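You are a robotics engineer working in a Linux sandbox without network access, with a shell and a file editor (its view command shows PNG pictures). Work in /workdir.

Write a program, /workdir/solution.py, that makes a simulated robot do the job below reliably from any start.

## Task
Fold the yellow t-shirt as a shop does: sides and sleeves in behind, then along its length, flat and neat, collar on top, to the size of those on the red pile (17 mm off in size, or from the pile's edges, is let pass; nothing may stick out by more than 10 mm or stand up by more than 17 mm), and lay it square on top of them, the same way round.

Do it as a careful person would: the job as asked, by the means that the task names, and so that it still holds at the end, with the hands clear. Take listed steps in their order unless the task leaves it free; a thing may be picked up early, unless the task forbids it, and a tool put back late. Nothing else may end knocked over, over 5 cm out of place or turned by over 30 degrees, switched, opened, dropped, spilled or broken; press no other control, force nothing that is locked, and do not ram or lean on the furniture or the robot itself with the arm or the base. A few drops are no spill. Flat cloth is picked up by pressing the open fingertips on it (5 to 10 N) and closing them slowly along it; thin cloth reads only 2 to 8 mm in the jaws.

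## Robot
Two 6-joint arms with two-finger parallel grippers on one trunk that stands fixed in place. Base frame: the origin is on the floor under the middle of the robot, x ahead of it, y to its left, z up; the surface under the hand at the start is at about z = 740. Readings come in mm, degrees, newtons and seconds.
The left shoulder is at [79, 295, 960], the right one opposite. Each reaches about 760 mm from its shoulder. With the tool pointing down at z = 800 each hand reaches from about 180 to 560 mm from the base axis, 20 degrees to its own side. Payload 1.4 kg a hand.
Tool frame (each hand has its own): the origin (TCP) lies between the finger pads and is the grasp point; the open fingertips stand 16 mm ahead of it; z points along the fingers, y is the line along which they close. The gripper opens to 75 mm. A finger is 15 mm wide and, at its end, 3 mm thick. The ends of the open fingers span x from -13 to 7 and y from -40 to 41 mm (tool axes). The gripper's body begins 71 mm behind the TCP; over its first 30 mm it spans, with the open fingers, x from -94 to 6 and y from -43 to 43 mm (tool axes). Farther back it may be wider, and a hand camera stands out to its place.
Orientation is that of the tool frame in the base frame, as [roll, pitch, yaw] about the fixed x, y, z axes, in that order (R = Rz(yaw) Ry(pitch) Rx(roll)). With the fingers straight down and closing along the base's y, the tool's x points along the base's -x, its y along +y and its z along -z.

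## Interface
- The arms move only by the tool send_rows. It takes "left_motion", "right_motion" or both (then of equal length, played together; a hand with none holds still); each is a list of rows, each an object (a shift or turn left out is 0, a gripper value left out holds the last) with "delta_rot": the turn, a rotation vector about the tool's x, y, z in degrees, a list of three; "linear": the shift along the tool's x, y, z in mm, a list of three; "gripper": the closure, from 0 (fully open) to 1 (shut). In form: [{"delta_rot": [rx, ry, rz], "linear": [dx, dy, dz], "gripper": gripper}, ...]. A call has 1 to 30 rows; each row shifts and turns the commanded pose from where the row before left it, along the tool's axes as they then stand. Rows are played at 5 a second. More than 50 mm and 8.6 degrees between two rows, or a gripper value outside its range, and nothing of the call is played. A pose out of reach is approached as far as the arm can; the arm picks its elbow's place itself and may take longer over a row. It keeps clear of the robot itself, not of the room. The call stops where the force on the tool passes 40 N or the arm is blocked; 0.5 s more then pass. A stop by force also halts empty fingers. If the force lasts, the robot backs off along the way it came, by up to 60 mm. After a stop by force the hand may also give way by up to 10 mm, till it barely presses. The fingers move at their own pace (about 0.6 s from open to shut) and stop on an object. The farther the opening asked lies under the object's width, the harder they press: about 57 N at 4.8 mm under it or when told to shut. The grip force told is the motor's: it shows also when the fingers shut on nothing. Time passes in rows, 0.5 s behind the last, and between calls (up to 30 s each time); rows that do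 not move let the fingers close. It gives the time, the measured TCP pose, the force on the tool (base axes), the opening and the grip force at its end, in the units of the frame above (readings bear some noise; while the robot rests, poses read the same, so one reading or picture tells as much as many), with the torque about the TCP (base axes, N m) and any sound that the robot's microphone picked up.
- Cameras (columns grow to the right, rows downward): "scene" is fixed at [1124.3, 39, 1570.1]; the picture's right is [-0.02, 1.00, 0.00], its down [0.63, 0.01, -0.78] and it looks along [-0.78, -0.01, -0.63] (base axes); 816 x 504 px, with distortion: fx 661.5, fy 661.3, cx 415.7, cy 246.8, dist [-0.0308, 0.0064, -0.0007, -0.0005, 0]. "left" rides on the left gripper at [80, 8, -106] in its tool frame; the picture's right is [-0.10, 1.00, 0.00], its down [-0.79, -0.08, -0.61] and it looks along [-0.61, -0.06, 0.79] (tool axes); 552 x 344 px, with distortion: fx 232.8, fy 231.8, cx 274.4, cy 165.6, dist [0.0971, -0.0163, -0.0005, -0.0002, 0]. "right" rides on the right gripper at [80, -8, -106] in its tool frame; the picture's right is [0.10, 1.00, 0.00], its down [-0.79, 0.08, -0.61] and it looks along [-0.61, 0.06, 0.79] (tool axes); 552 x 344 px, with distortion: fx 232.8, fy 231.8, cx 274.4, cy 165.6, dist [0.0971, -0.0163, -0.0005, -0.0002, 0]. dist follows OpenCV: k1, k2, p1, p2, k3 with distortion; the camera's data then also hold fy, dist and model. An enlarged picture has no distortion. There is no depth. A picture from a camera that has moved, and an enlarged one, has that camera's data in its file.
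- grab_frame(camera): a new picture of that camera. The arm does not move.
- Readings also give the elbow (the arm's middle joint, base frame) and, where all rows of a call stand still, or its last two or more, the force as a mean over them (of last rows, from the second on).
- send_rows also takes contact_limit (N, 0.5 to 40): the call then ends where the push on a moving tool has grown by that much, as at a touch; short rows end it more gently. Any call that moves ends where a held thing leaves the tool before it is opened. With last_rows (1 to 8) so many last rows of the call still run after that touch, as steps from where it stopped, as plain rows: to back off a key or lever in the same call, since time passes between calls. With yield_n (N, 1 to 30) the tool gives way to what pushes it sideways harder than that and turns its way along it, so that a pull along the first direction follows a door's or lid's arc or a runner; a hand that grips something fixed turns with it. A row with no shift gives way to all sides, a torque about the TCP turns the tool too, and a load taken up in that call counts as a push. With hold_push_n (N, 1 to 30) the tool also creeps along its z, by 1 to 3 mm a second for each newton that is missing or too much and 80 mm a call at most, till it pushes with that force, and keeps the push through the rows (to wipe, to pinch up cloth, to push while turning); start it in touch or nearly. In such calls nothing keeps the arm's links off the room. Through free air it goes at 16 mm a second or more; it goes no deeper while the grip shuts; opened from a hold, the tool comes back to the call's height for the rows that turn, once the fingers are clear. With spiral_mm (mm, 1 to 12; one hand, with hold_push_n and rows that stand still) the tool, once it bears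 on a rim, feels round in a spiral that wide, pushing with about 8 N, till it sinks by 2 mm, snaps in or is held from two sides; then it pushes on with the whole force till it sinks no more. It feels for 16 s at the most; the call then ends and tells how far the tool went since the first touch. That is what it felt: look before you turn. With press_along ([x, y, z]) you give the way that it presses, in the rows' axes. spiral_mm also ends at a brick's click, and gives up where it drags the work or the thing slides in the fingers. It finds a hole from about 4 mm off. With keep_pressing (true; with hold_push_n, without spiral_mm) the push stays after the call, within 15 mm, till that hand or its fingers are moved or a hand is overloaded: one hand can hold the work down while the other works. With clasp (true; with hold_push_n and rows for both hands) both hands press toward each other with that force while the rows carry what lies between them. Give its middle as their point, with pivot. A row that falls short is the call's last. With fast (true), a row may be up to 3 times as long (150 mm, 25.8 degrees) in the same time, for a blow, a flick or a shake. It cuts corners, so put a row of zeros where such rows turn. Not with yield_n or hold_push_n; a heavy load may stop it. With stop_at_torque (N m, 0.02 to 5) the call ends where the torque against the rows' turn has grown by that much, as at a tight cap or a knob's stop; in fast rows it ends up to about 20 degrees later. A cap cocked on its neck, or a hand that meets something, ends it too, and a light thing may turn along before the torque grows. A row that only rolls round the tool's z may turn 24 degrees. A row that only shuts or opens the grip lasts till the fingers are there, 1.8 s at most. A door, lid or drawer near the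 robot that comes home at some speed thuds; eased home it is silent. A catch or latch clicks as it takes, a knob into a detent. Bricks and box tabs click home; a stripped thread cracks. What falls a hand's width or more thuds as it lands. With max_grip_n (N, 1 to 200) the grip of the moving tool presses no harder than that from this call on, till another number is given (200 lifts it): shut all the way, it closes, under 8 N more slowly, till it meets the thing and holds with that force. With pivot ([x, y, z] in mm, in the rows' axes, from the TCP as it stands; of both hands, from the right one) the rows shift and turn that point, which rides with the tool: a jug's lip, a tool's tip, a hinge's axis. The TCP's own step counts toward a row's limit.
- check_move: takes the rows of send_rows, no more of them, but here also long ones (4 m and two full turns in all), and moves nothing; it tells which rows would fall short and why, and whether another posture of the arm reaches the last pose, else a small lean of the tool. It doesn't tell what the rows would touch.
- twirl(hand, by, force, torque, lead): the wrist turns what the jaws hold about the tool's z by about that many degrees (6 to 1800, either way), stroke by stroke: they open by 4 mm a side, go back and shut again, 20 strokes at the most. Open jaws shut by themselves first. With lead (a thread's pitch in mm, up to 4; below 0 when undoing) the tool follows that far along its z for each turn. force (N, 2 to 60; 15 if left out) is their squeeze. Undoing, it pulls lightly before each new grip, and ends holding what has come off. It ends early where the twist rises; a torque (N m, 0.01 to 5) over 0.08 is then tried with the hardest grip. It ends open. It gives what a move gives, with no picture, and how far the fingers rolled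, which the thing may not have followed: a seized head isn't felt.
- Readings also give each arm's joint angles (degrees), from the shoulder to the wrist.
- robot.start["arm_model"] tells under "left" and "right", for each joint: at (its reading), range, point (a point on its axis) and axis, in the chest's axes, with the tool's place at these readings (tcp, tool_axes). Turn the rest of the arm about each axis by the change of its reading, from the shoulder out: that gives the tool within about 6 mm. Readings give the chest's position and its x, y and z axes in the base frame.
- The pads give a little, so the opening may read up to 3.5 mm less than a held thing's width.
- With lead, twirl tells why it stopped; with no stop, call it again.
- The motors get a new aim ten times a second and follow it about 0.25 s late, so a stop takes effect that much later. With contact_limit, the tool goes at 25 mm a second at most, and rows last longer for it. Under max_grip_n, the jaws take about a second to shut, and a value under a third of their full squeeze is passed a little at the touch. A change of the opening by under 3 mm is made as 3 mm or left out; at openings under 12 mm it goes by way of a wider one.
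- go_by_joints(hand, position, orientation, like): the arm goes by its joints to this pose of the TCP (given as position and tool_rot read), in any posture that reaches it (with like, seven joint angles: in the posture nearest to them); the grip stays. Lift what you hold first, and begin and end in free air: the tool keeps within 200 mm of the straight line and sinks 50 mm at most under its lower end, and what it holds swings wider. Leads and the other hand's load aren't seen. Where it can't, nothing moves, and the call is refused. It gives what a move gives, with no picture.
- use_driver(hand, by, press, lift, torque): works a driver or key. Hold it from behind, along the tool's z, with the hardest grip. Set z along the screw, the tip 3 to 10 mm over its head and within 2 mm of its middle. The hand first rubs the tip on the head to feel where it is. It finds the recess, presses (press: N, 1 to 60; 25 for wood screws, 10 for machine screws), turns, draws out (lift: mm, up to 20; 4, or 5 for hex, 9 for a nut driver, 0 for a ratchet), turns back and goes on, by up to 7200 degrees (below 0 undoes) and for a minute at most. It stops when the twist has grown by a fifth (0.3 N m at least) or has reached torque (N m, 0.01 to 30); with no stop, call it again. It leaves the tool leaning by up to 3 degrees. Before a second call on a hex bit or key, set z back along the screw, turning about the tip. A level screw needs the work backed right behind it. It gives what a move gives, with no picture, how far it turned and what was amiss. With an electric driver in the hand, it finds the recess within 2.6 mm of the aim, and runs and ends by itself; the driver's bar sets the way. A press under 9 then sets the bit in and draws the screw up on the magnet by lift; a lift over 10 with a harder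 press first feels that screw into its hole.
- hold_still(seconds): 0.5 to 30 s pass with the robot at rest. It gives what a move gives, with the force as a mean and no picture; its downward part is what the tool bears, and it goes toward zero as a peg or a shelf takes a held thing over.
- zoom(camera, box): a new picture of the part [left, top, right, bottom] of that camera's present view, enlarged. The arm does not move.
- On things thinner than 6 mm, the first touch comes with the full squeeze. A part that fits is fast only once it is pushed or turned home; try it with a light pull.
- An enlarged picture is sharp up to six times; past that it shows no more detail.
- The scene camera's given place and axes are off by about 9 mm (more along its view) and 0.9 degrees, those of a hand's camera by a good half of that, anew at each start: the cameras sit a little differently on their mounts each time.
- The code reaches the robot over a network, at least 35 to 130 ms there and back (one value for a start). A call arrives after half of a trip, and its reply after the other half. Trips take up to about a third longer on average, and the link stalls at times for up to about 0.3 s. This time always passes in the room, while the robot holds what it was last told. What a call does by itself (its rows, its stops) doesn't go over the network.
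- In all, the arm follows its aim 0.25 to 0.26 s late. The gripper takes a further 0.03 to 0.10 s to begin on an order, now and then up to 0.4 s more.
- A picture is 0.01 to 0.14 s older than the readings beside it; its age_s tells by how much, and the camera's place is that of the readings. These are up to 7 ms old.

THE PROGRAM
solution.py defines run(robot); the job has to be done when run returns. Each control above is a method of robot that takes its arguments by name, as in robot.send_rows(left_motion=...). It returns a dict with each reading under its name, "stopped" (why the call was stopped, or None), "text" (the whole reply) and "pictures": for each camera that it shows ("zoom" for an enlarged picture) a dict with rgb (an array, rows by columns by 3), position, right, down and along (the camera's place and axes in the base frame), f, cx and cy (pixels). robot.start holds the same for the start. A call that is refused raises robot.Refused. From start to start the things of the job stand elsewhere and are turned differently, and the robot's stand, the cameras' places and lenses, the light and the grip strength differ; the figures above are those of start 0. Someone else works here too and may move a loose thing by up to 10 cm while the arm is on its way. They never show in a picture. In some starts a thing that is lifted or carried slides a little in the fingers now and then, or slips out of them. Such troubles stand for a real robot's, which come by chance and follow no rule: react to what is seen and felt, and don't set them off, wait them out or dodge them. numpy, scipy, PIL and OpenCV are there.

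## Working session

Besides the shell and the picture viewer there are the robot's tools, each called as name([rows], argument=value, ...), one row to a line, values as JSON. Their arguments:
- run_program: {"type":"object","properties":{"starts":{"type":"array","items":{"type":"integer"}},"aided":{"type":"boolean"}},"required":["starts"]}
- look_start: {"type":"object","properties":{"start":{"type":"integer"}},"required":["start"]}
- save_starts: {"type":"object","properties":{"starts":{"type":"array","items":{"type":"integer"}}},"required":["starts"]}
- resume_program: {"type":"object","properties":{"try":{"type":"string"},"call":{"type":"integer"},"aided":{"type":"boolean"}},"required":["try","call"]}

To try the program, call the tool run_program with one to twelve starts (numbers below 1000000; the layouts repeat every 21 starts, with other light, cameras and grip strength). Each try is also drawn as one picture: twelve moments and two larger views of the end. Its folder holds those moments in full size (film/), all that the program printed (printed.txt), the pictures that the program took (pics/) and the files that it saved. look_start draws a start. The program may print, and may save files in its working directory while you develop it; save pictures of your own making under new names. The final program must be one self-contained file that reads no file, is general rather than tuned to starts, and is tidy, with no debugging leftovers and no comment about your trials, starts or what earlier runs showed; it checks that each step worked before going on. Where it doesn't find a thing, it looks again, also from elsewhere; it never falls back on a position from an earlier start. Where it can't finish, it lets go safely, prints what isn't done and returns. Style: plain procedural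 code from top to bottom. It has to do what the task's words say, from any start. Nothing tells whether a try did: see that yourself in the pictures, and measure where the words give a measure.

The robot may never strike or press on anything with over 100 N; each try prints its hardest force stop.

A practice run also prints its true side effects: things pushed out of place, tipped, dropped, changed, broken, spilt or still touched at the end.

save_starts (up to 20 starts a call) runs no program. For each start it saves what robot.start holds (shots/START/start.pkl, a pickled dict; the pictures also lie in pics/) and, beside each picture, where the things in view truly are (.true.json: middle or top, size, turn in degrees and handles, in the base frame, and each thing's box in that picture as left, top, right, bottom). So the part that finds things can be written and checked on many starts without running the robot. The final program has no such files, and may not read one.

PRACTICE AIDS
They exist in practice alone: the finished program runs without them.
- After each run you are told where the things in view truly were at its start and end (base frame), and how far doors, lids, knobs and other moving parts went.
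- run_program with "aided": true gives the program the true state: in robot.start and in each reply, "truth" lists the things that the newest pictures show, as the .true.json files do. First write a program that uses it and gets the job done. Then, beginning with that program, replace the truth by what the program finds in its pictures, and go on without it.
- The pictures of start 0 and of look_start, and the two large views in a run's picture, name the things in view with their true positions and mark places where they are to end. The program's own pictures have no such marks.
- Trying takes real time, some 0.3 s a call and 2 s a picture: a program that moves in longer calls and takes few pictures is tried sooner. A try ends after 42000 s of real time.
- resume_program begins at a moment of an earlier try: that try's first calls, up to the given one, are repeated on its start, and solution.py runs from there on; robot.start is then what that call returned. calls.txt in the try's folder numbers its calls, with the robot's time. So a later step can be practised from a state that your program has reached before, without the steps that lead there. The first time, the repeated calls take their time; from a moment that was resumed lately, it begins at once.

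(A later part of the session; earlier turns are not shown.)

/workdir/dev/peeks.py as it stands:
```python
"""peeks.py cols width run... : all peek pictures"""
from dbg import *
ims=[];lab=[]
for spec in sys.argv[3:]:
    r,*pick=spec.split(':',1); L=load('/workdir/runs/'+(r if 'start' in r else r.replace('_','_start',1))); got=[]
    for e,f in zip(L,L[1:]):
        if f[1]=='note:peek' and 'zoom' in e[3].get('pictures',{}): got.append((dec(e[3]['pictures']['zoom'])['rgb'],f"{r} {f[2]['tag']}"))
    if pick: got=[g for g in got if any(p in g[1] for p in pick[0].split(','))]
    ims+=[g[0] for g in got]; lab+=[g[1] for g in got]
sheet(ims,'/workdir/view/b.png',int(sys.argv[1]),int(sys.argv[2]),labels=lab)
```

View /workdir/view/b.png

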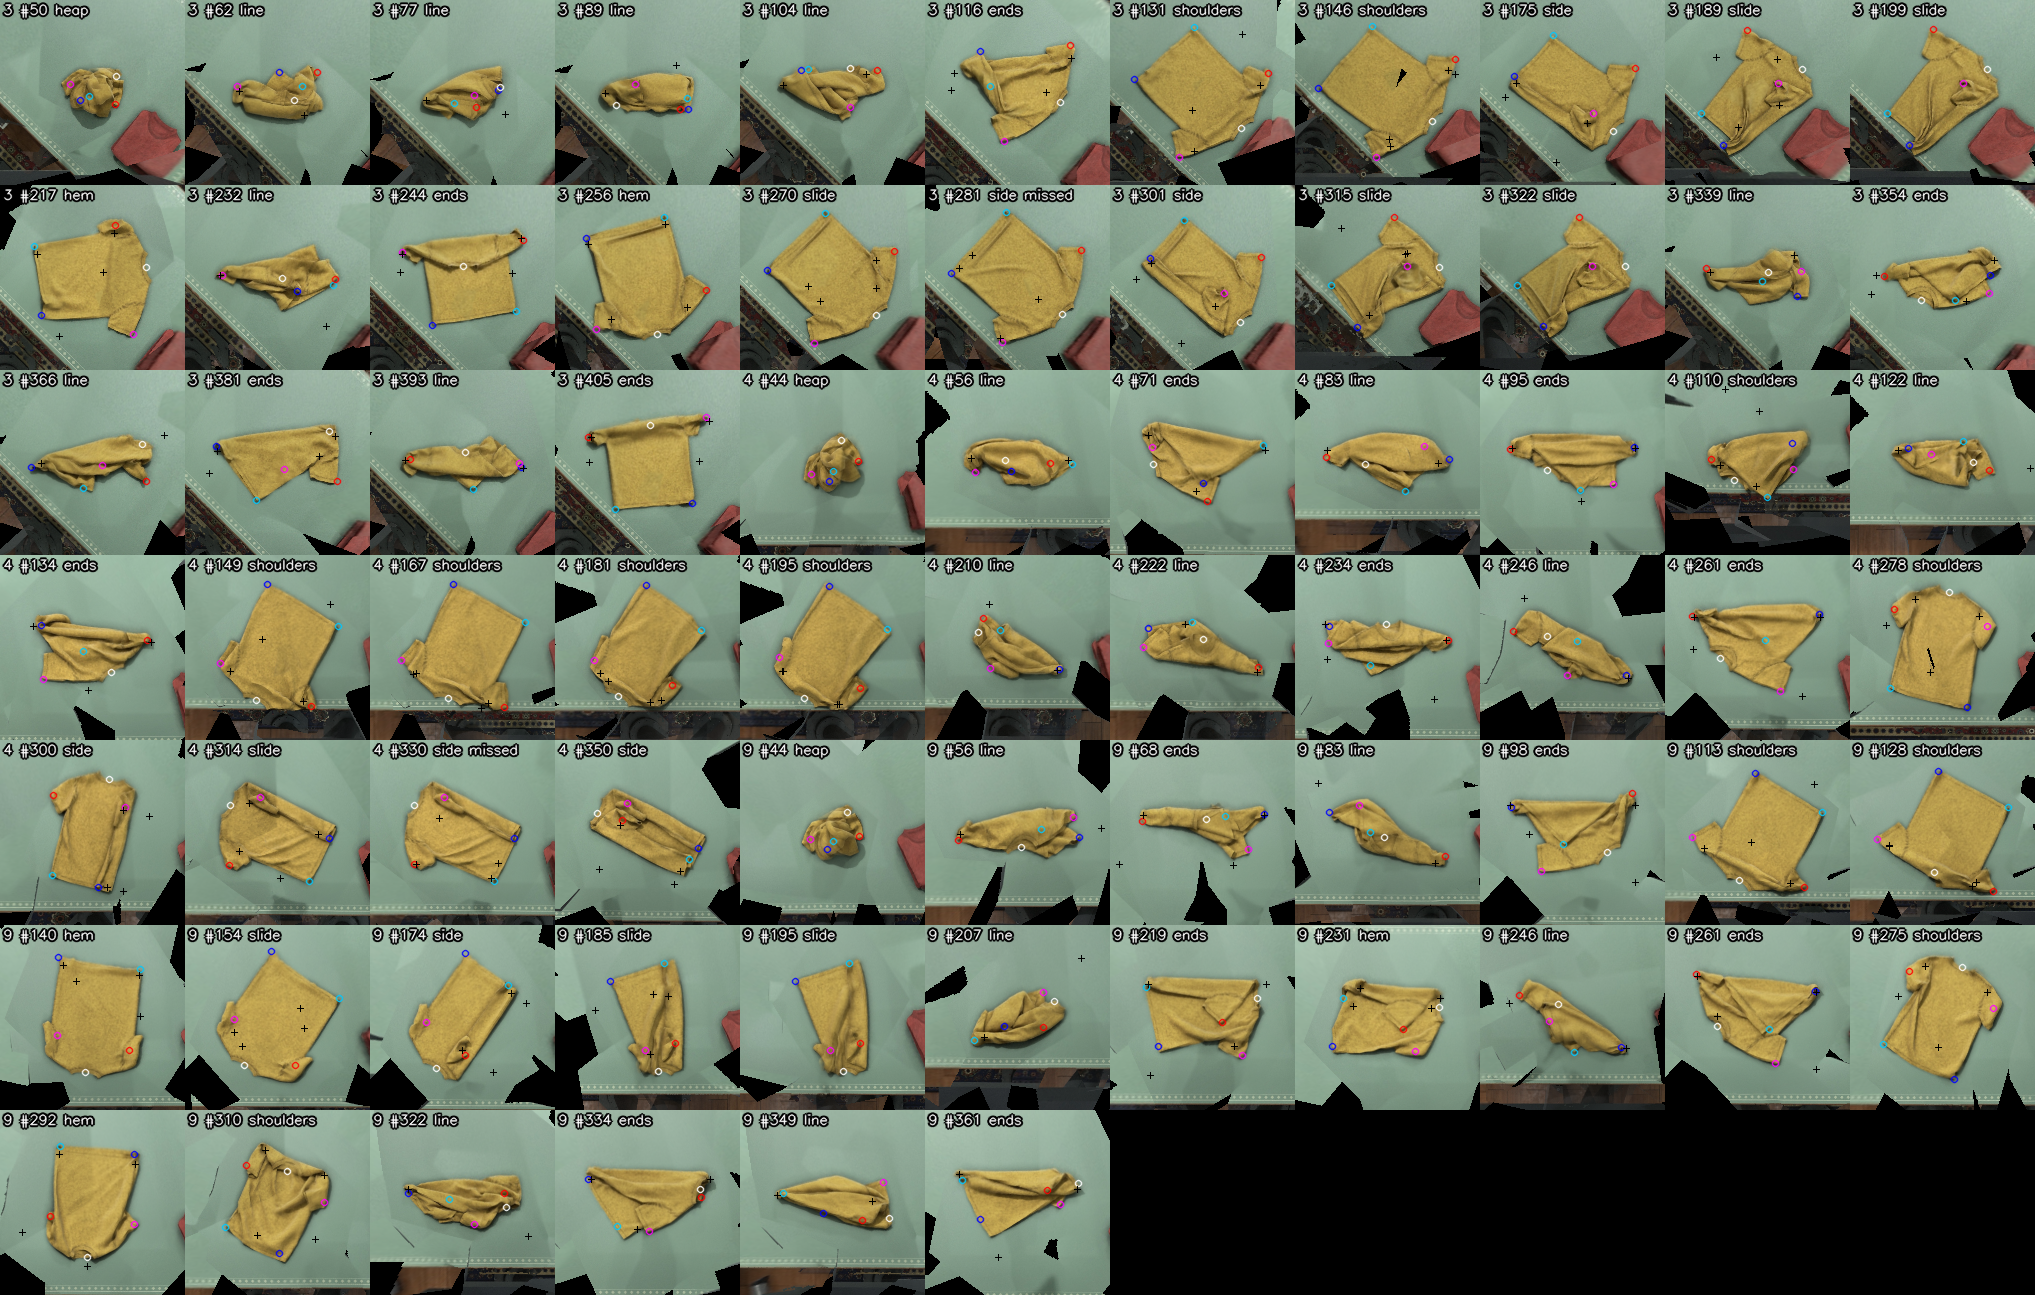

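View /workdir/view/a.png

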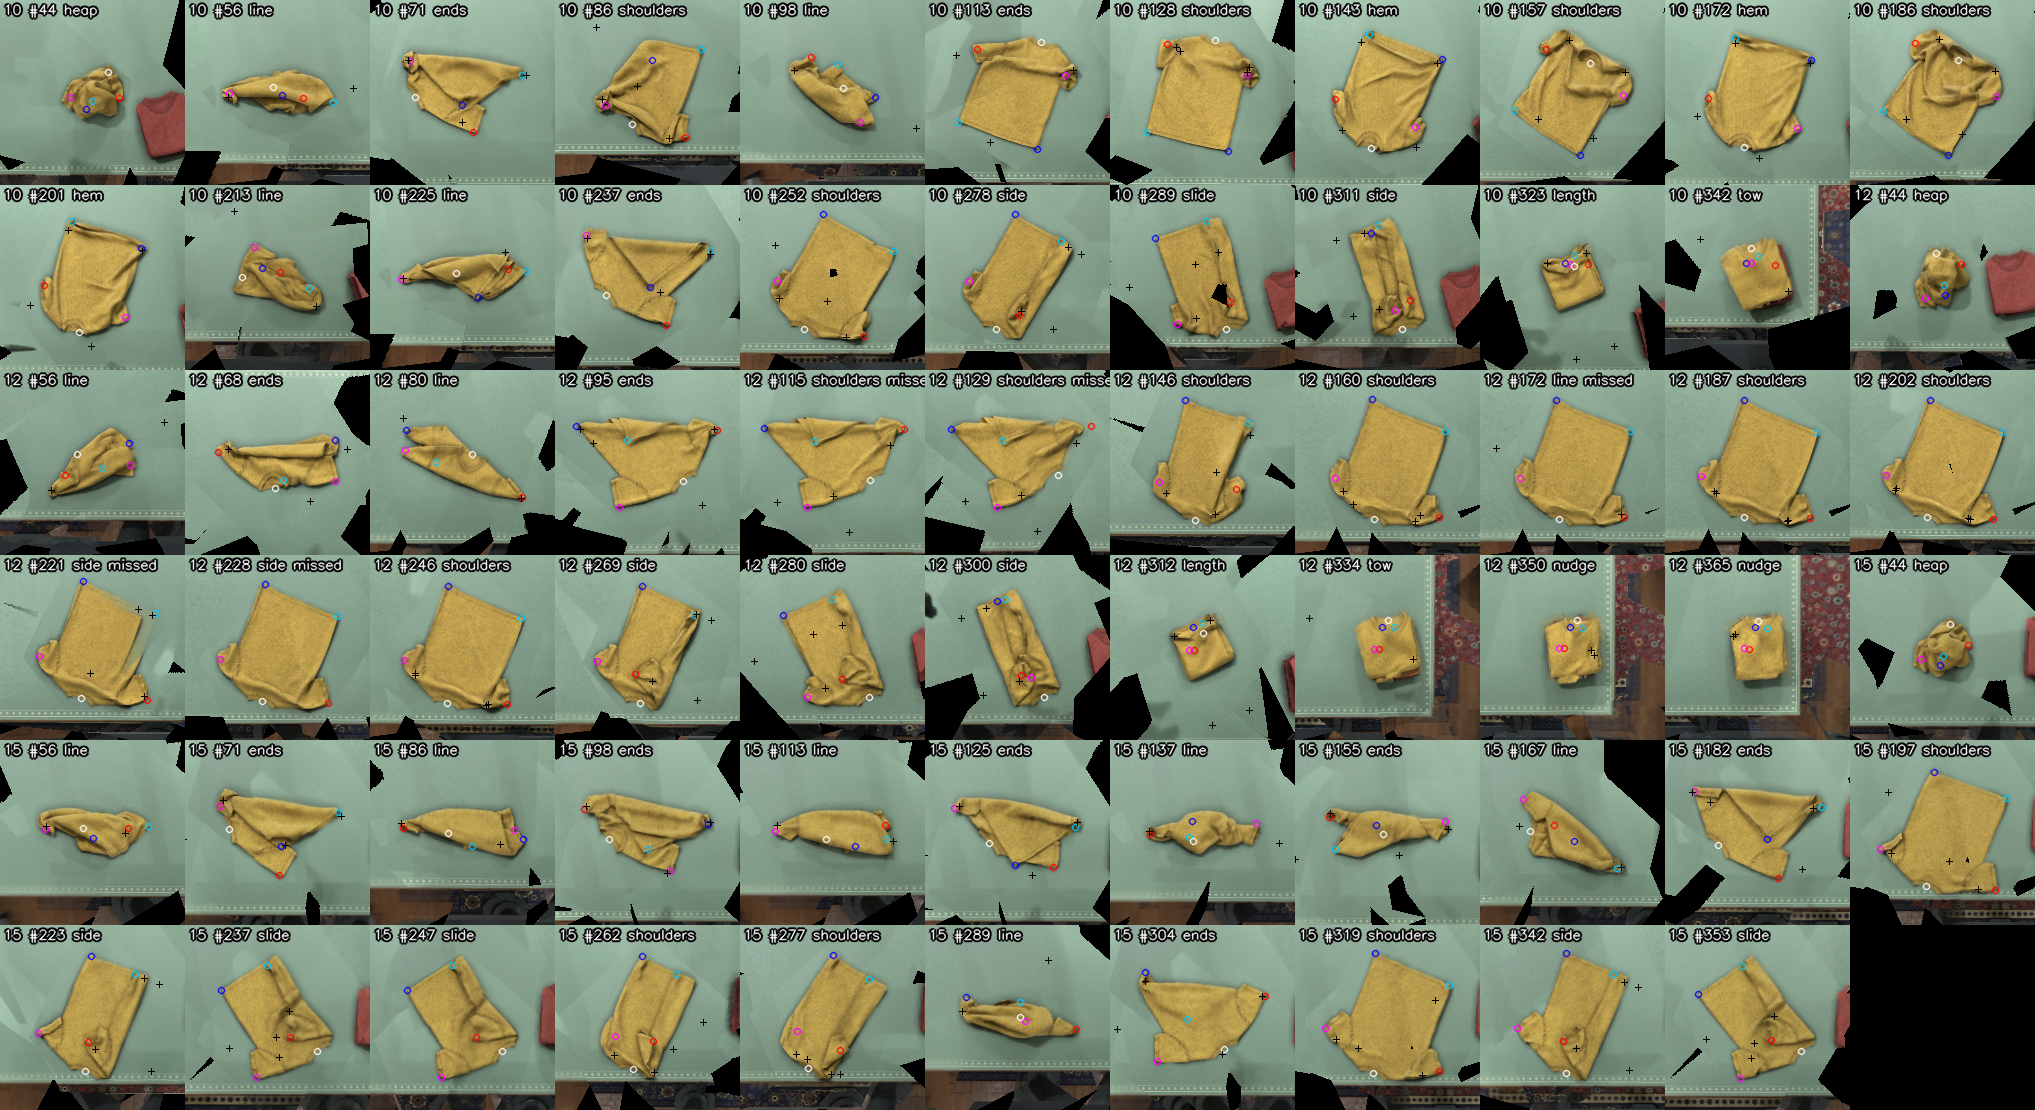

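```bash
cd /workdir/dev; ./py peeks.py 6 330 015_12; for s in 4 7 10 12; do grep -B3 -A3 -i 'force on\|stopped\|blocked' ../runs/017_start$s/printed.txt | grep -v '^left_\|^right_' | cut -c1-260 | head -12; echo ==; done; grep -h -B2 '^   missed' ../runs/017_start*/printed.txt | grep -v '^  #' | cut -c1-100;  grep -h 'MOVE\|^   missed' ../runs/017_start*/printed.txt | grep -B1 missed | grep MOVE | cut -c1-260
```

```text
try at [692.  318.3  64.6] strain 0.4 rough 4.4
MOVE side strain 0.4 cost 0.0  left [446.  294.  741.4]->[621.8 209.7 762.2] jaws [154.4 153.6] lean [10. 30.] right [392.   10.  741.4]->[448.5 -17.1 762.2] jaws [154.4 153.9] lean [10. 15.] 
  #315 send_rows t=487.9 real=12/7235 L [446.5, 295.4, 878.3] F[-4.4, 0.9, -0.9] w26.2 R [393.1, 0.7, 878.2] F[-1.3, -2.4, -1.0] w25.8 
  #316 send_rows t=489.5 real=47/7282 L [443.6, 295.9, 759.8] F[0.0, 0.2, 1.1] w26.2 R [393.1, 0.9, 760.4] F[-0.1, -0.6, -0.1] w25.8 stopped in row 5 (right hand): the force on the tool passed its limit at 40 N (the readings are from after the stop); the comma
   missed left [-1.5  0.7  3. ] w26.2 right [ 0.  -2.6  0.9] w25.8 stopped in row 5 (right hand): the force on the tool passed its limit at 40 N (the readings are from after the stop); the commanded pose is now the measured one
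time_s: 489.5
==
 [ -36.4 -106.9]]
MOVE shoulders strain 1.3 cost 6.7 [320. 240. 150.] right [275.  109.3 740.3]->[267.3 148.7 755.3] jaws [161.4 160.5] lean [ 0.  24.8] left [364.9 291.2 744.3]->[372.7 331.3 755.3] jaws [151.4 142.2] lean [35. 20.] 
  #162 send_rows t=244.0 real=12/3018 L [364.2, 303.5, 873.3] F[-1.7, -1.1, 1.1] w35.6 R [271.8, 113.3, 886.0] F[-4.8, -7.9, -2.2] w36.1 
  #163 send_rows t=245.6 real=22/3040 L [365.6, 302.4, 759.6] F[-0.8, -0.5, 0.0] w35.6 R [269.5, 119.5, 764.8] F[1.1, 0.0, -0.1] w36.1 stopped in row 5 (right hand): the force on the tool passed its limit at 40 N (the readings are from after the stop); the com
   missed right [-1.9  5.2  1.4] w36.1 left [2.  0.4 8.3] w35.6 stopped in row 5 (right hand): the force on the tool passed its limit at 40 N (the readings are from after the stop); the commanded pose is now the measured one
time_s: 245.6
==
   edge pts 1 25 -220:-4(9) -140:-2(10) -60:-0(6)
   beyond [-3.2 10. ] opposite [-9.2  1.4]
   trimmed {'right': array([ 16.9, -68.2,  -0.9]), 'left': array([ 26. , -53.1,  24.9])}
  #302 send_rows t=488.0 real=160/7021 L [625.8, 28.9, 776.7] F[-3.1, 1.9, -0.3] w32.5 R [366.1, -51.4, 789.4] F[-1.5, -0.4, 0.5] w31.8 stopped in row 6 (left hand): the force on the tool passed its limit at 40 N (the readings are from after the stop); the com
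  #303 send_rows t=490.4 real=36/7057 L [579.8, 244.4, 1064.9] F[8.7, 4.2, 2.9] w74.8 R [471.5, -166.3, 1217.9] F[-5.0, -3.1, -7.3] w75.0 
  #304 go_by_joints t=491.2 real=3/7060 L [581.7, 244.4, 1081.2] F[1.3, 1.1, 2.3] w74.8 R [471.2, -166.0, 1218.6] F[-0.8, -0.5, -2.3] w75.0 
  #305 go_by_joints t=492.0 real=2/7062 L [581.5, 244.4, 1076.8] F[1.9, 1.4, 0.8] w74.8 R [470.3, -167.6, 1222.5] F[-0.4, -0.6, -1.1] w75.0 
==
one side? 0.64 [290.9 219.2 154.8]
MOVE line strain 0.6 cost 0.0 [560.  440.   67.5] left [308.3 -36.  740.1]->[560.  440.  755.1] jaws [ 54.3 134.5] lean [ 0. 15.] 
  #161 send_rows t=223.5 real=11/2728 L [311.6, -43.8, 882.8] F[0.4, 0.0, 0.9] w35.7 R [218.3, -516.9, 1089.9] F[-0.7, 1.3, -2.7] w35.9 
  #162 send_rows t=225.0 real=20/2747 L [308.4, -44.2, 762.0] F[1.8, -2.8, 0.9] w35.7 R [219.2, -516.5, 1090.1] F[0.4, -0.6, 0.4] w35.9 stopped in row 5 (left hand): the force on the tool passed its limit at 40 N (the readings are from after the stop); the com
   missed left [0.4 0.5 3. ] w35.7 stopped in row 5 (left hand): the force on the tool passed its limit at 40 N (the readings are from after the stop); the commanded pose is now the measured one
time_s: 225.0
--
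  #209 send_rows t=303.5 real=65/3702 L [315.3, -50.2, 872.2] F[5.3, -7.7, 0.0] w31.7 R [591.2, -109.1, 861.3] F[-21.9, -4.8, -5.9] w31.9 
  #210 send_rows t=304.5 real=4/3706 L [315.4, -50.7, 873.9] F[3.2, -3.1, 0.2] w75.0 R [595.0, -108.0, 851.8] F[-15.5, -3.4, -2.5] w72.0 stopped in row 1 (right hand): the force on the tool passed its limit at 40 N (the readings are from after the stop); the c
  #211 go_by_joints t=305.2 real=3/3709 L [315.3, -51.2, 874.2] F[0.3, -0.2, 0.4] w75.0 R [571.9, -114.2, 817.9] F[-37.9, -5.6, -6.0] w31.9 
  #212 go_by_joints t=306.6 real=4/3713 L [315.3, -51.3, 874.8] F[-1.8, 0.9, -1.1] w75.0 R [594.5, -107.8, 853.1] F[5.9, 0.5, -0.6] w31.9 
  #216 send_rows t=309.3 real=8/3727 L [484.1, 272.9, 1207.4] F[-5.4, -0.5, -7.2] w75.0 R [485.3, -113.9, 1187.6] F[4.1, 2.6, 4.7] w74.5 
==
   missed left [ 20.8 -20.1 102.2] w26.2 right [-29.6   8.3 134. ] w25.8 
--
   missed right [-1.1  3.2 -4.1] w0.0 left [ 0.1  5.2 -0.3] w3.1 
--
   missed right [-3.   3.  -4.4] w0.4 left [-2.1  6.3 -1.1] w2.7 
--
   missed left [0.4 0.5 3. ] w35.7 stopped in row 5 (left hand): the force on the tool passed its li
--
   missed left [3.3 0.1 0.8] w1.7 right [-12.7 -36.5  -7. ] w0.0 
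--
   missed right [ 1.5  3.3 -0.3] w1.9 left [-3.6 -2.1 -2.7] w0.0 
--
   missed left [-1.5  0.7  3. ] w26.2 right [ 0.  -2.6  0.9] w25.8 stopped in row 5 (right hand): th
--
   missed right [-1.9  5.2  1.4] w36.1 left [2.  0.4 8.3] w35.6 stopped in row 5 (right hand): the f
--
   missed right [4.4 2.1 0.2] w0.0 left [-0.5  5.7 -1.7] w3.9 
MOVE side strain 3.6 cost 0.0  left [250.   28.  743.3]->[360.7 216.  762.4] jaws [59.5 59.1] lean [25.  0.] right [560.  -58.  742.8]->[594.4   0.4 762.4] jaws [69.5 63.3] lean [20. 30.] 
MOVE shoulders strain 1.7 cost 6.3 [340.  180.  157.5] right [ 615.1 -110.9  743. ]->[283.   42.4 755.1] jaws [-138.9  164.9] lean [25. 20.] left [420.1 103.7 742.5]->[397.  317.6 755.1] jaws [ 51.1 -12.7] lean [20.  0.] 
MOVE shoulders strain 1.8 cost 6.4 [340.  180.  157.5] right [ 617.2 -105.1  744.1]->[283.3  43.  755.1] jaws [-138.   164.9] lean [35. 20.] left [419.6 105.1 743.3]->[396.7 317.  755.1] jaws [ 52.  -12.8] lean [28.  0.] 
MOVE line strain 0.6 cost 0.0 [560.  440.   67.5] left [308.3 -36.  740.1]->[560.  440.  755.1] jaws [ 54.3 134.5] lean [ 0. 15.] 
MOVE side strain 6.9 cost 0.0  left [296.  -40.  741.9]->[383.1 168.4 762.1] jaws [77.3 81.9] lean [15.  0.] right [604.  -70.  744.6]->[627.  -14.9 762.1] jaws [ 177.3 -170. ] lean [40. 30.] 
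MOVE side strain 1.1 cost 0.0  right [ 308.  -124.   740.3]->[ 454.9 -271.2  762.3] jaws [134.9 139.1] lean [nan  0.] left [574.   32.  744.3]->[622.8 -16.9 762.3] jaws [114.9 111.5] lean [35. 45.] 
MOVE side strain 0.4 cost 0.0  left [446.  294.  741.4]->[621.8 209.7 762.2] jaws [154.4 153.6] lean [10. 30.] right [392.   10.  741.4]->[448.5 -17.1 762.2] jaws [154.4 153.9] lean [10. 15.] 
MOVE shoulders strain 1.3 cost 6.7 [320. 240. 150.] right [275.  109.3 740.3]->[267.3 148.7 755.3] jaws [161.4 160.5] lean [ 0.  24.8] left [364.9 291.2 744.3]->[372.7 331.3 755.3] jaws [151.4 142.2] lean [35. 20.] 
MOVE length strain 5.2 cost 0.0  right [ 326.  -150.   741.5]->[714.4 -62.9 768.3] jaws [-167.4  176.2] lean [10. 62.] left [306.  -22.  744.8]->[677.9  61.4 768.3] jaws [12.6 10.9] lean [40.  48.4] 
```

View /workdir/view/b.png

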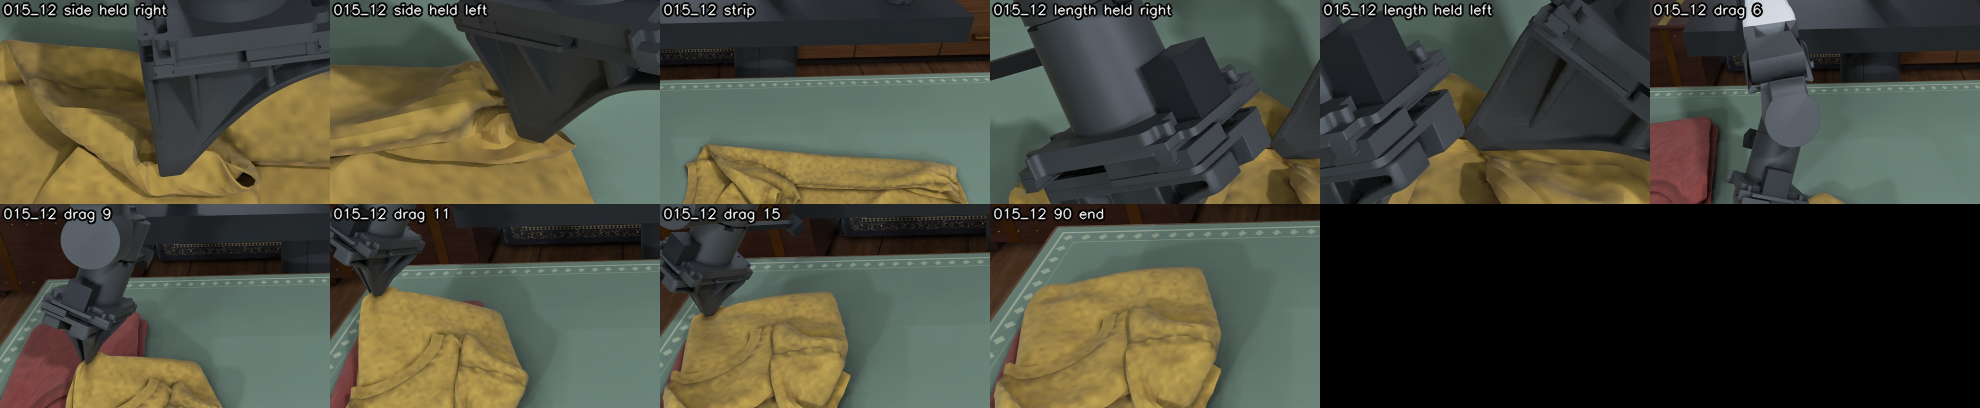

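```bash
cd /workdir; ls; ls dev dev/parts; wc -l dev/parts/* dev/hooks.py; ls -d /workdir/* | head -50
```

```text
dev
pics
runs
shots
solution.py
start0
view
dev:
__pycache__
both.sh
build.py
cal0.py
cal1.py
cal2.py
collars.pkl
dbg.py
ex.py
hooks.py
kin.py
layouts.pkl
lib.py
mk16.py
mkset.py
mock.py
mot0.py
neckR.pkl
parts
parts_old1
parts_old2
parts_old3
peeks.py
py
rec.py
set016.pkl
setA.pkl
sets.py
sheet.py
show.py
show2.py
summ.py
t_carry.py
t_close.py
t_col.py
t_cuff.py
t_drag.py
t_face.py
t_face2.py
t_feas.py
t_fric.py
t_gap.py
t_held.py
t_lay.py
t_layouts.py
t_match.py
t_neck.py
t_neck2.py
t_new.py
t_pile.py
t_plan.py
t_pose.py
t_rec.py
t_rep.py
t_scene.py
t_set.py
t_track.py
t_x3.py
t_x4.py
t_x5.py
v.py
vis0.py
x1.py
x2.py
x3.py
x4.py
x5.py

dev/parts:
p0_head.py
p1_arm.py
p2_sight.py
p2z_shape.py
p3_hands.py
p4_spread.py
p5_fold.py
p6_pile.py
p7_run.py
   109 dev/parts/p0_head.py
   215 dev/parts/p1_arm.py
   390 dev/parts/p2_sight.py
   195 dev/parts/p2z_shape.py
   391 dev/parts/p3_hands.py
   212 dev/parts/p4_spread.py
   208 dev/parts/p5_fold.py
   111 dev/parts/p6_pile.py
    23 dev/parts/p7_run.py
    62 dev/hooks.py
  1916 total
/workdir/dev
/workdir/pics
/workdir/runs
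/workdir/shots
/workdir/solution.py
/workdir/start0
/workdir/view
```

```bash
cd /workdir/dev; cat parts/p0_head.py parts/p1_arm.py
```

```text
"""Spread a crumpled yellow t-shirt, fold it as a shop does and lay it on the red pile.

Lengths are in mm and angles in degrees; places are in the robot's base frame.
"""
import itertools
from types import SimpleNamespace

import cv2
import numpy as np
from scipy import ndimage
from scipy.optimize import least_squares, minimize
from scipy.spatial import cKDTree
from scipy.spatial.transform import Rotation

HANDS = ("left", "right")
SIDE = {"left": 1, "right": -1}
OTHER = {"left": "right", "right": "left"}
TABLE_HEIGHT = 740.0


class GiveUp(Exception):
    """A step could not be done; the text says which."""


class Spoilt(GiveUp):
    """The shirt doesn't lie as it should, and has to be spread out afresh."""


# ---------------------------------------------------------------- geometry

def turn(axis, degrees):
    """Rotation matrices about x, y or z (axis 0, 1 or 2)."""
    a = np.radians(np.asarray(degrees, float))
    i, j = (axis + 1) % 3, (axis + 2) % 3
    m = np.zeros(a.shape + (3, 3))
    m[..., axis, axis] = 1
    m[..., i, i] = m[..., j, j] = np.cos(a)
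    m[..., j, i] = np.sin(a)
    m[..., i, j] = -np.sin(a)
    return m


def twist(vector):
    return Rotation.from_rotvec(vector, degrees=True).as_matrix()


def length(v):
    return np.linalg.norm(v, axis=-1)


def unit(v):
    return v / np.maximum(length(v), 1e-9)[..., None]


def bearing(v):
    return np.degrees(np.arctan2(v[..., 1], v[..., 0]))


def heading(degrees):
    a = np.radians(degrees)
    return np.stack([np.cos(a), np.sin(a)], -1)


def wrap(degrees, period=360):
    return (degrees + period / 2) % period - period / 2


def at_height(xy, z):
    xy = np.asarray(xy, float)
    return np.stack(np.broadcast_arrays(xy[..., 0], xy[..., 1], z), -1)


def to_table(pose, points):
    """Points given in a flat frame (x, y, turn), as places on the table."""
    return np.asarray(points, float) @ turn(2, pose[2])[:2, :2].T + pose[:2]


def from_table(pose, points):
    return (np.asarray(points, float) - pose[:2]) @ turn(2, pose[2])[:2, :2]


def placed(poses, points):
    """Points given in each of many flat frames, as places on the table."""
    points = np.asarray(points, float)
    along = heading(poses[:, None, 2])
    return poses[:, None, :2] + along * points[:, :1] + along[..., ::-1] * [-1, 1] * points[:, 1:]


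def moved(poses, x, y=0.0, degrees=0.0):
    """One or many flat frames, shifted along their own axes and then turned."""
    along = heading(poses[..., 2])
    return at_height(poses[..., :2] + x * along + y * along[..., ::-1] * [-1, 1], poses[..., 2] + degrees)


def mirrored(point):
    return np.array([point, point], float) * [[1, 1], [1, -1]]


def corners_of(size):
    return np.asarray(size) / 2 * [[1, 1], [-1, 1], [-1, -1], [1, -1]]


def between(a, b, count):
    """So many even steps from a, left out, to b."""
    return np.linspace(a, b, max(int(np.ceil(count)), 1) + 1)[1:]


def disk(radius):
    return cv2.getStructuringElement(cv2.MORPH_ELLIPSE, (2 * radius + 1, 2 * radius + 1))
# ---------------------------------------------------------------- the arms

JOINT_LOW = np.array([-148.0, -88, 24, -88, 20, -118])
JOINT_HIGH = np.array([173.0, 118, 175, 88, 160, 118])
STIFFNESS = np.array([80.0, 80, 80, 10, 10, 10])         # N m per radian
UPPER_ARM, FOREARM, FOREARM_CRANK, WRIST = 264.0, 252.3, 13.76, 73.8
WRIST_TO_TIP = np.array([47.0, 0, 182.5])                # tool axes; the tip is midway between the fingertips
TIP_TO_TCP = np.array([-3.0, 0, -16])
FULL_OPENING = 75.0
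PLATFORM = np.array([[-60.0, -420, 833], [180, 420, 893]])
# Balls that cover a gripper and its camera: place from the tip in tool axes, and radius.
HAND_BALLS = np.array([[77.0, 0, -122, 20], [30, 0, -140, 16], [-47, 0, -135, 34], [-12, 30, -98, 16],
                       [-12, -30, -98, 16], [-82, 30, -98, 16], [-82, -30, -98, 16], [-18, 0, -55, 18]])
BALL_RADII = np.r_[[40.0, 40, 52, 40, 40, 42, 40, 36], HAND_BALLS[:, 3]]
PARKED = np.array([-55.0, -15, 95, 75, 90, 0])


def arm_model(hand, errors):
    """An arm with these errors: of its joints (offset, sag, play), of its camera and of its root."""
    offset, sag, play, camera_shift, camera_turn, shift, tilt = np.split(errors, [6, 12, 18, 21, 24, 27])
    return SimpleNamespace(side=SIDE[hand], root=[60, 300 * SIDE[hand], 960] + shift, upright=twist(np.r_[tilt, 0]),
                           offset=offset, sag=sag, play=play, camera_shift=camera_shift, camera_turn=camera_turn)


AS_TOLD = {hand: arm_model(hand, np.zeros(29)) for hand in HANDS}


def arm_chain(arm, q):
    """For joint angles: a point on each joint's axis, the axes, the tip's place and the tool's axes."""
    q, s = np.moveaxis(np.asarray(q, float), -1, 0), arm.side
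    plane = arm.upright @ turn(2, -s * q[0])
    shoulder = arm.root + 20 * plane[..., 0]
    elbow = shoulder + UPPER_ARM * (plane @ turn(1, q[1]))[..., 2]
    knuckle = elbow + FOREARM * (plane @ turn(1, q[1] + q[2] - FOREARM_CRANK))[..., 2]
    pitched = plane @ turn(1, q[1] + q[2] + q[3])
    wrist = knuckle + WRIST * pitched[..., 2]
    tool = pitched @ turn(0, -s * (q[4] - 90)) @ turn(2, -s * q[5])
    points = np.stack([shoulder - 20 * plane[..., 0], shoulder, elbow, knuckle, wrist, wrist], -2)
    axes = np.stack([-s * plane[..., 2]] + 3 * [plane[..., 1]] + [-s * pitched[..., 0], -s * tool[..., 2]], -2)
    return points, axes, wrist + tool @ WRIST_TO_TIP, tool


def tip_pose(arm, q):
    return arm_chain(arm, q)[2:]


def joints_for(arm, tip, tool):
    """Joint angles for a pose; beyond the arm's reach the elbow comes out straight, outside its range."""
    s = arm.side
    wrist = (tip - tool @ WRIST_TO_TIP - arm.root) @ arm.upright
    swing = bearing(wrist)
    m = turn(2, -swing) @ (arm.upright.T @ tool)
    pitch = (np.arctan2(m[..., 0, 2], m[..., 2, 2]) + 1) % (2 * np.pi) - 1
    out = length(wrist[..., :2]) - 20 - WRIST * np.sin(pitch)
    up = wrist[..., 2] - WRIST * np.cos(pitch)
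    bend = np.arccos(np.clip((out ** 2 + up ** 2 - UPPER_ARM ** 2 - FOREARM ** 2) / (2 * UPPER_ARM * FOREARM), -1, 1))
    shoulder = np.degrees(np.arctan2(out, up) - np.arctan2(FOREARM * np.sin(bend), UPPER_ARM + FOREARM * np.cos(bend)))
    elbow = np.degrees(bend) + FOREARM_CRANK
    return np.stack([-s * swing, shoulder, elbow, np.degrees(pitch) - shoulder - elbow,
                     90 + s * np.degrees(np.arcsin(np.clip(m[..., 1, 2], -1, 1))),
                     -s * np.degrees(np.arctan2(m[..., 1, 0], m[..., 1, 1]))], -1)


def pointing_down(yaw, lean=0.0, roll=0.0):
    """Tool axes with the fingers down and leaning toward yaw; with no roll the jaws close across that way."""
    return turn(2, yaw) @ turn(1, 180 - np.asarray(lean, float)) @ turn(2, roll)


def joint_room(arm, q):
    return np.minimum(q - arm.offset - JOINT_LOW, JOINT_HIGH - q + arm.offset).min(-1)


def arm_balls(arm, q):
    points, axes, tip, tool = arm_chain(arm, q)
    _, shoulder, elbow, knuckle, wrist, _ = np.moveaxis(points, -2, 0)
    links = [(2 * shoulder + elbow) / 3, (shoulder + 2 * elbow) / 3, elbow, (2 * elbow + knuckle) / 3,
             (elbow + 2 * knuckle) / 3, knuckle, wrist + 60 * arm.side * axes[..., 4, :], wrist]
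    return np.concatenate([np.stack(links, -2), tip[..., None, :] + HAND_BALLS[:, :3] @ np.swapaxes(tool, -1, -2)], -2)


def room_around(balls, floor):
    """Least gap from an arm to the robot's platform and to the level `floor`."""
    outside = np.maximum(np.maximum(PLATFORM[0] - balls, balls - PLATFORM[1]), 0)
    return (np.minimum(length(outside) - 14, balls[..., 2] - floor) - BALL_RADII)[..., 2:].min(-1)


def room_between(balls, others):
    squares = (balls ** 2).sum(-1)[..., None] + (others ** 2).sum(-1)[..., None, :] - 2 * balls @ np.swapaxes(others, -1, -2)
    return (np.sqrt(np.abs(squares)) - BALL_RADII[:, None] - BALL_RADII).min((-1, -2))


def weight_torques(arm, q):
    """Torque of the arm's own weight about each joint, N m."""
    points, axes, _, tool = arm_chain(arm, q)
    _, shoulder, elbow, knuckle, wrist, _ = np.moveaxis(points, -2, 0)
    masses = [(1.4, (shoulder + elbow) / 2), (0.95, (elbow + knuckle) / 2), (0.46, 0.2 * knuckle + 0.8 * wrist),
              (0.38, wrist), (0.7, wrist + tool @ [5, 0, 80])]
    return sum((np.cross(place[..., None, :] - points, [0, 0, -0.00981 * mass]) * axes).sum(-1) * (np.arange(6) <= link)
               for link, (mass, place) in enumerate(masses, 1))


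def joint_error(arm, torques):
    """How far the joints truly stand from their readings."""
    return arm.offset + arm.sag * torques + arm.play * np.tanh(torques / 0.05)


def pushing(arm, q, force):
    """The joint aim with which the soft arm, held at q, pushes its tip with this force."""
    points, axes, tip, _ = arm_chain(arm, q)
    return q + np.degrees((np.cross(tip[..., None, :] - points, force) * axes).sum(-1) / 1000 / STIFFNESS)


def as_read(arm, q):
    return q - joint_error(arm, weight_torques(arm, q))


def as_true(arm, q):
    return q + joint_error(arm, weight_torques(arm, q))


def read_joints(reply, hand):
    tool = Rotation.from_euler("xyz", reply[hand + "_tool_rot"], degrees=True).as_matrix()
    return joints_for(AS_TOLD[hand], reply[hand + "_position"] - tool @ TIP_TO_TCP, tool)


def joints_now(bot, hand):
    return as_true(bot.arms[hand], read_joints(bot.reply, hand))


def joints_aimed(bot, hand):
    return as_true(bot.arms[hand], bot.aim[hand])


def tip_now(bot, hand):
    return tip_pose(bot.arms[hand], joints_now(bot, hand))[0]


def row_steps(hand, path):
    """Shifts and turns of the TCP, in its own axes, along a path of joint angles."""
    tip, tool = tip_pose(AS_TOLD[hand], path)
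    back = np.swapaxes(tool[:-1], 1, 2)
    shifts = (back @ np.diff(tip + tool @ TIP_TO_TCP, axis=0)[..., None])[..., 0]
    return shifts, Rotation.from_matrix(back @ tool[1:]).as_rotvec(degrees=True)


def play(bot, paths, openings=(), speed=220.0):
    """Move the hands together through true joint angles, with an opening (or None) for each step.

    Steps too long for one row at this speed (mm a second, one for all steps or for each) are divided.
    Tells whether the move ran to its end.
    """
    count = max(len(path) for path in paths.values())
    paths = {hand: np.vstack([bot.aim[hand], as_read(bot.arms[hand], np.array(path))])[np.minimum(np.arange(count + 1), len(path))]
             for hand, path in paths.items()}
    parts = np.ones(count, int)
    for hand, path in paths.items():
        beyond_reach = np.maximum(JOINT_LOW[2] - path[1:, 2:3], 0)
        path[1:] = np.clip(path[1:] + beyond_reach * [0, -0.5, 1, -0.5, 0, 0], JOINT_LOW, JOINT_HIGH - 1.5)
        shifts, turns = row_steps(hand, path)
        parts = np.maximum(parts, np.ceil(np.maximum(5 * length(shifts) / speed, length(turns) / 17) - 0.1).astype(int))
    rows = {}
    for hand, path in paths.items():
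        fine = np.vstack([path[:1]] + [between(a, b, n) for a, b, n in zip(path, path[1:], parts)])
        rows[hand] = [{"linear": s.tolist(), "delta_rot": t.tolist()} for s, t in zip(*row_steps(hand, fine))]
        for index, opening in zip(np.cumsum(parts) - parts, openings):
            if opening is not None:
                rows[hand][index]["gripper"] = float(1 - opening / FULL_OPENING)
        bot.aim[hand] = path[-1]
    fast = any(length(row["linear"]) > 49.9 or length(row["delta_rot"]) > 8.55 for hand in rows for row in rows[hand])
    for first in range(0, parts.sum(), 30):
        bot.reply = bot.robot.send_rows(**{hand + "_motion": rows[hand][first:first + 30] for hand in rows}, fast=bool(fast))
        if bot.reply["stopped"] or "out of reach" in bot.reply["text"]:
            for hand in rows:
                bot.aim[hand] = read_joints(bot.reply, hand)
                bot.aim_lost.add(hand)
            return False
    return True


def shortfall(gaps):
    """By how much the gaps along each way (the last axis) get smaller than nothing and than they are at its ends."""
    return np.maximum(np.minimum(np.minimum(gaps[..., 0], gaps[..., -1]), 0)[..., None] - gaps, 0).max(-1)


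def travel(bot, goals, opening=None):
    """Bring hands through free air to these joint angles, by a way on which the arms meet nothing."""
    ways, balls, costs = {}, {}, {}
    for hand, arm in bot.arms.items():
        start = joints_aimed(bot, hand)
        goal = goals.get(hand, start)
        detours = np.random.default_rng(0).normal([0, -10, 0, 0, 0, 0], [22, 18, 18, 20, 15, 10], (150, 6))
        vias = np.vstack([(start + goal) / 2, start, goal, (start + goal) / 2 + detours, start + detours[:40], goal + detours[:40]])
        vias = np.clip(vias, JOINT_LOW + 4, JOINT_HIGH - 4) if hand in goals else start[None]
        q = np.swapaxes(np.concatenate([np.linspace(start, vias, 9), between(vias, goal, 8)]), 0, 1)
        own = arm_balls(arm, q)
        cost = (shortfall(room_around(own, bot.table_z + 60) - 5) + shortfall(tip_pose(arm, q)[0][..., 2] - bot.table_z - 130)
                + (np.diff(q, axis=1) ** 2).sum((1, 2)) / 500)
        kept = np.unique(np.r_[np.argsort(cost)[:90:3], np.arange(min(len(q), 3))])
        ways[hand], balls[hand], costs[hand] = q[kept], own[kept], cost[kept]
    total = costs["left"][:, None] + costs["right"] + shortfall(room_between(balls["left"][:, None], balls["right"]) - 28)
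    best = dict(zip(HANDS, np.unravel_index(total.argmin(), total.shape)))
    return play(bot, {hand: ways[hand][best[hand], [4, 8, 12, 16]] for hand in goals}, [opening], 480)


def regain_aim(bot):
    """After a move that was cut short the commanded pose is unknown: command a known one."""
    for hand in sorted(bot.aim_lost):
        tip, tool = tip_pose(AS_TOLD[hand], bot.aim[hand])
        try:
            bot.reply = bot.robot.go_by_joints(hand=hand, position=(tip + tool @ TIP_TO_TCP).tolist(),
                                               orientation=Rotation.from_matrix(tool).as_euler("xyz", degrees=True).tolist(),
                                               like=bot.reply[hand + "_joint angles"])
            bot.aim_lost.discard(hand)
        except bot.robot.Refused:
            bot.aim[hand] = read_joints(bot.reply, hand)
```

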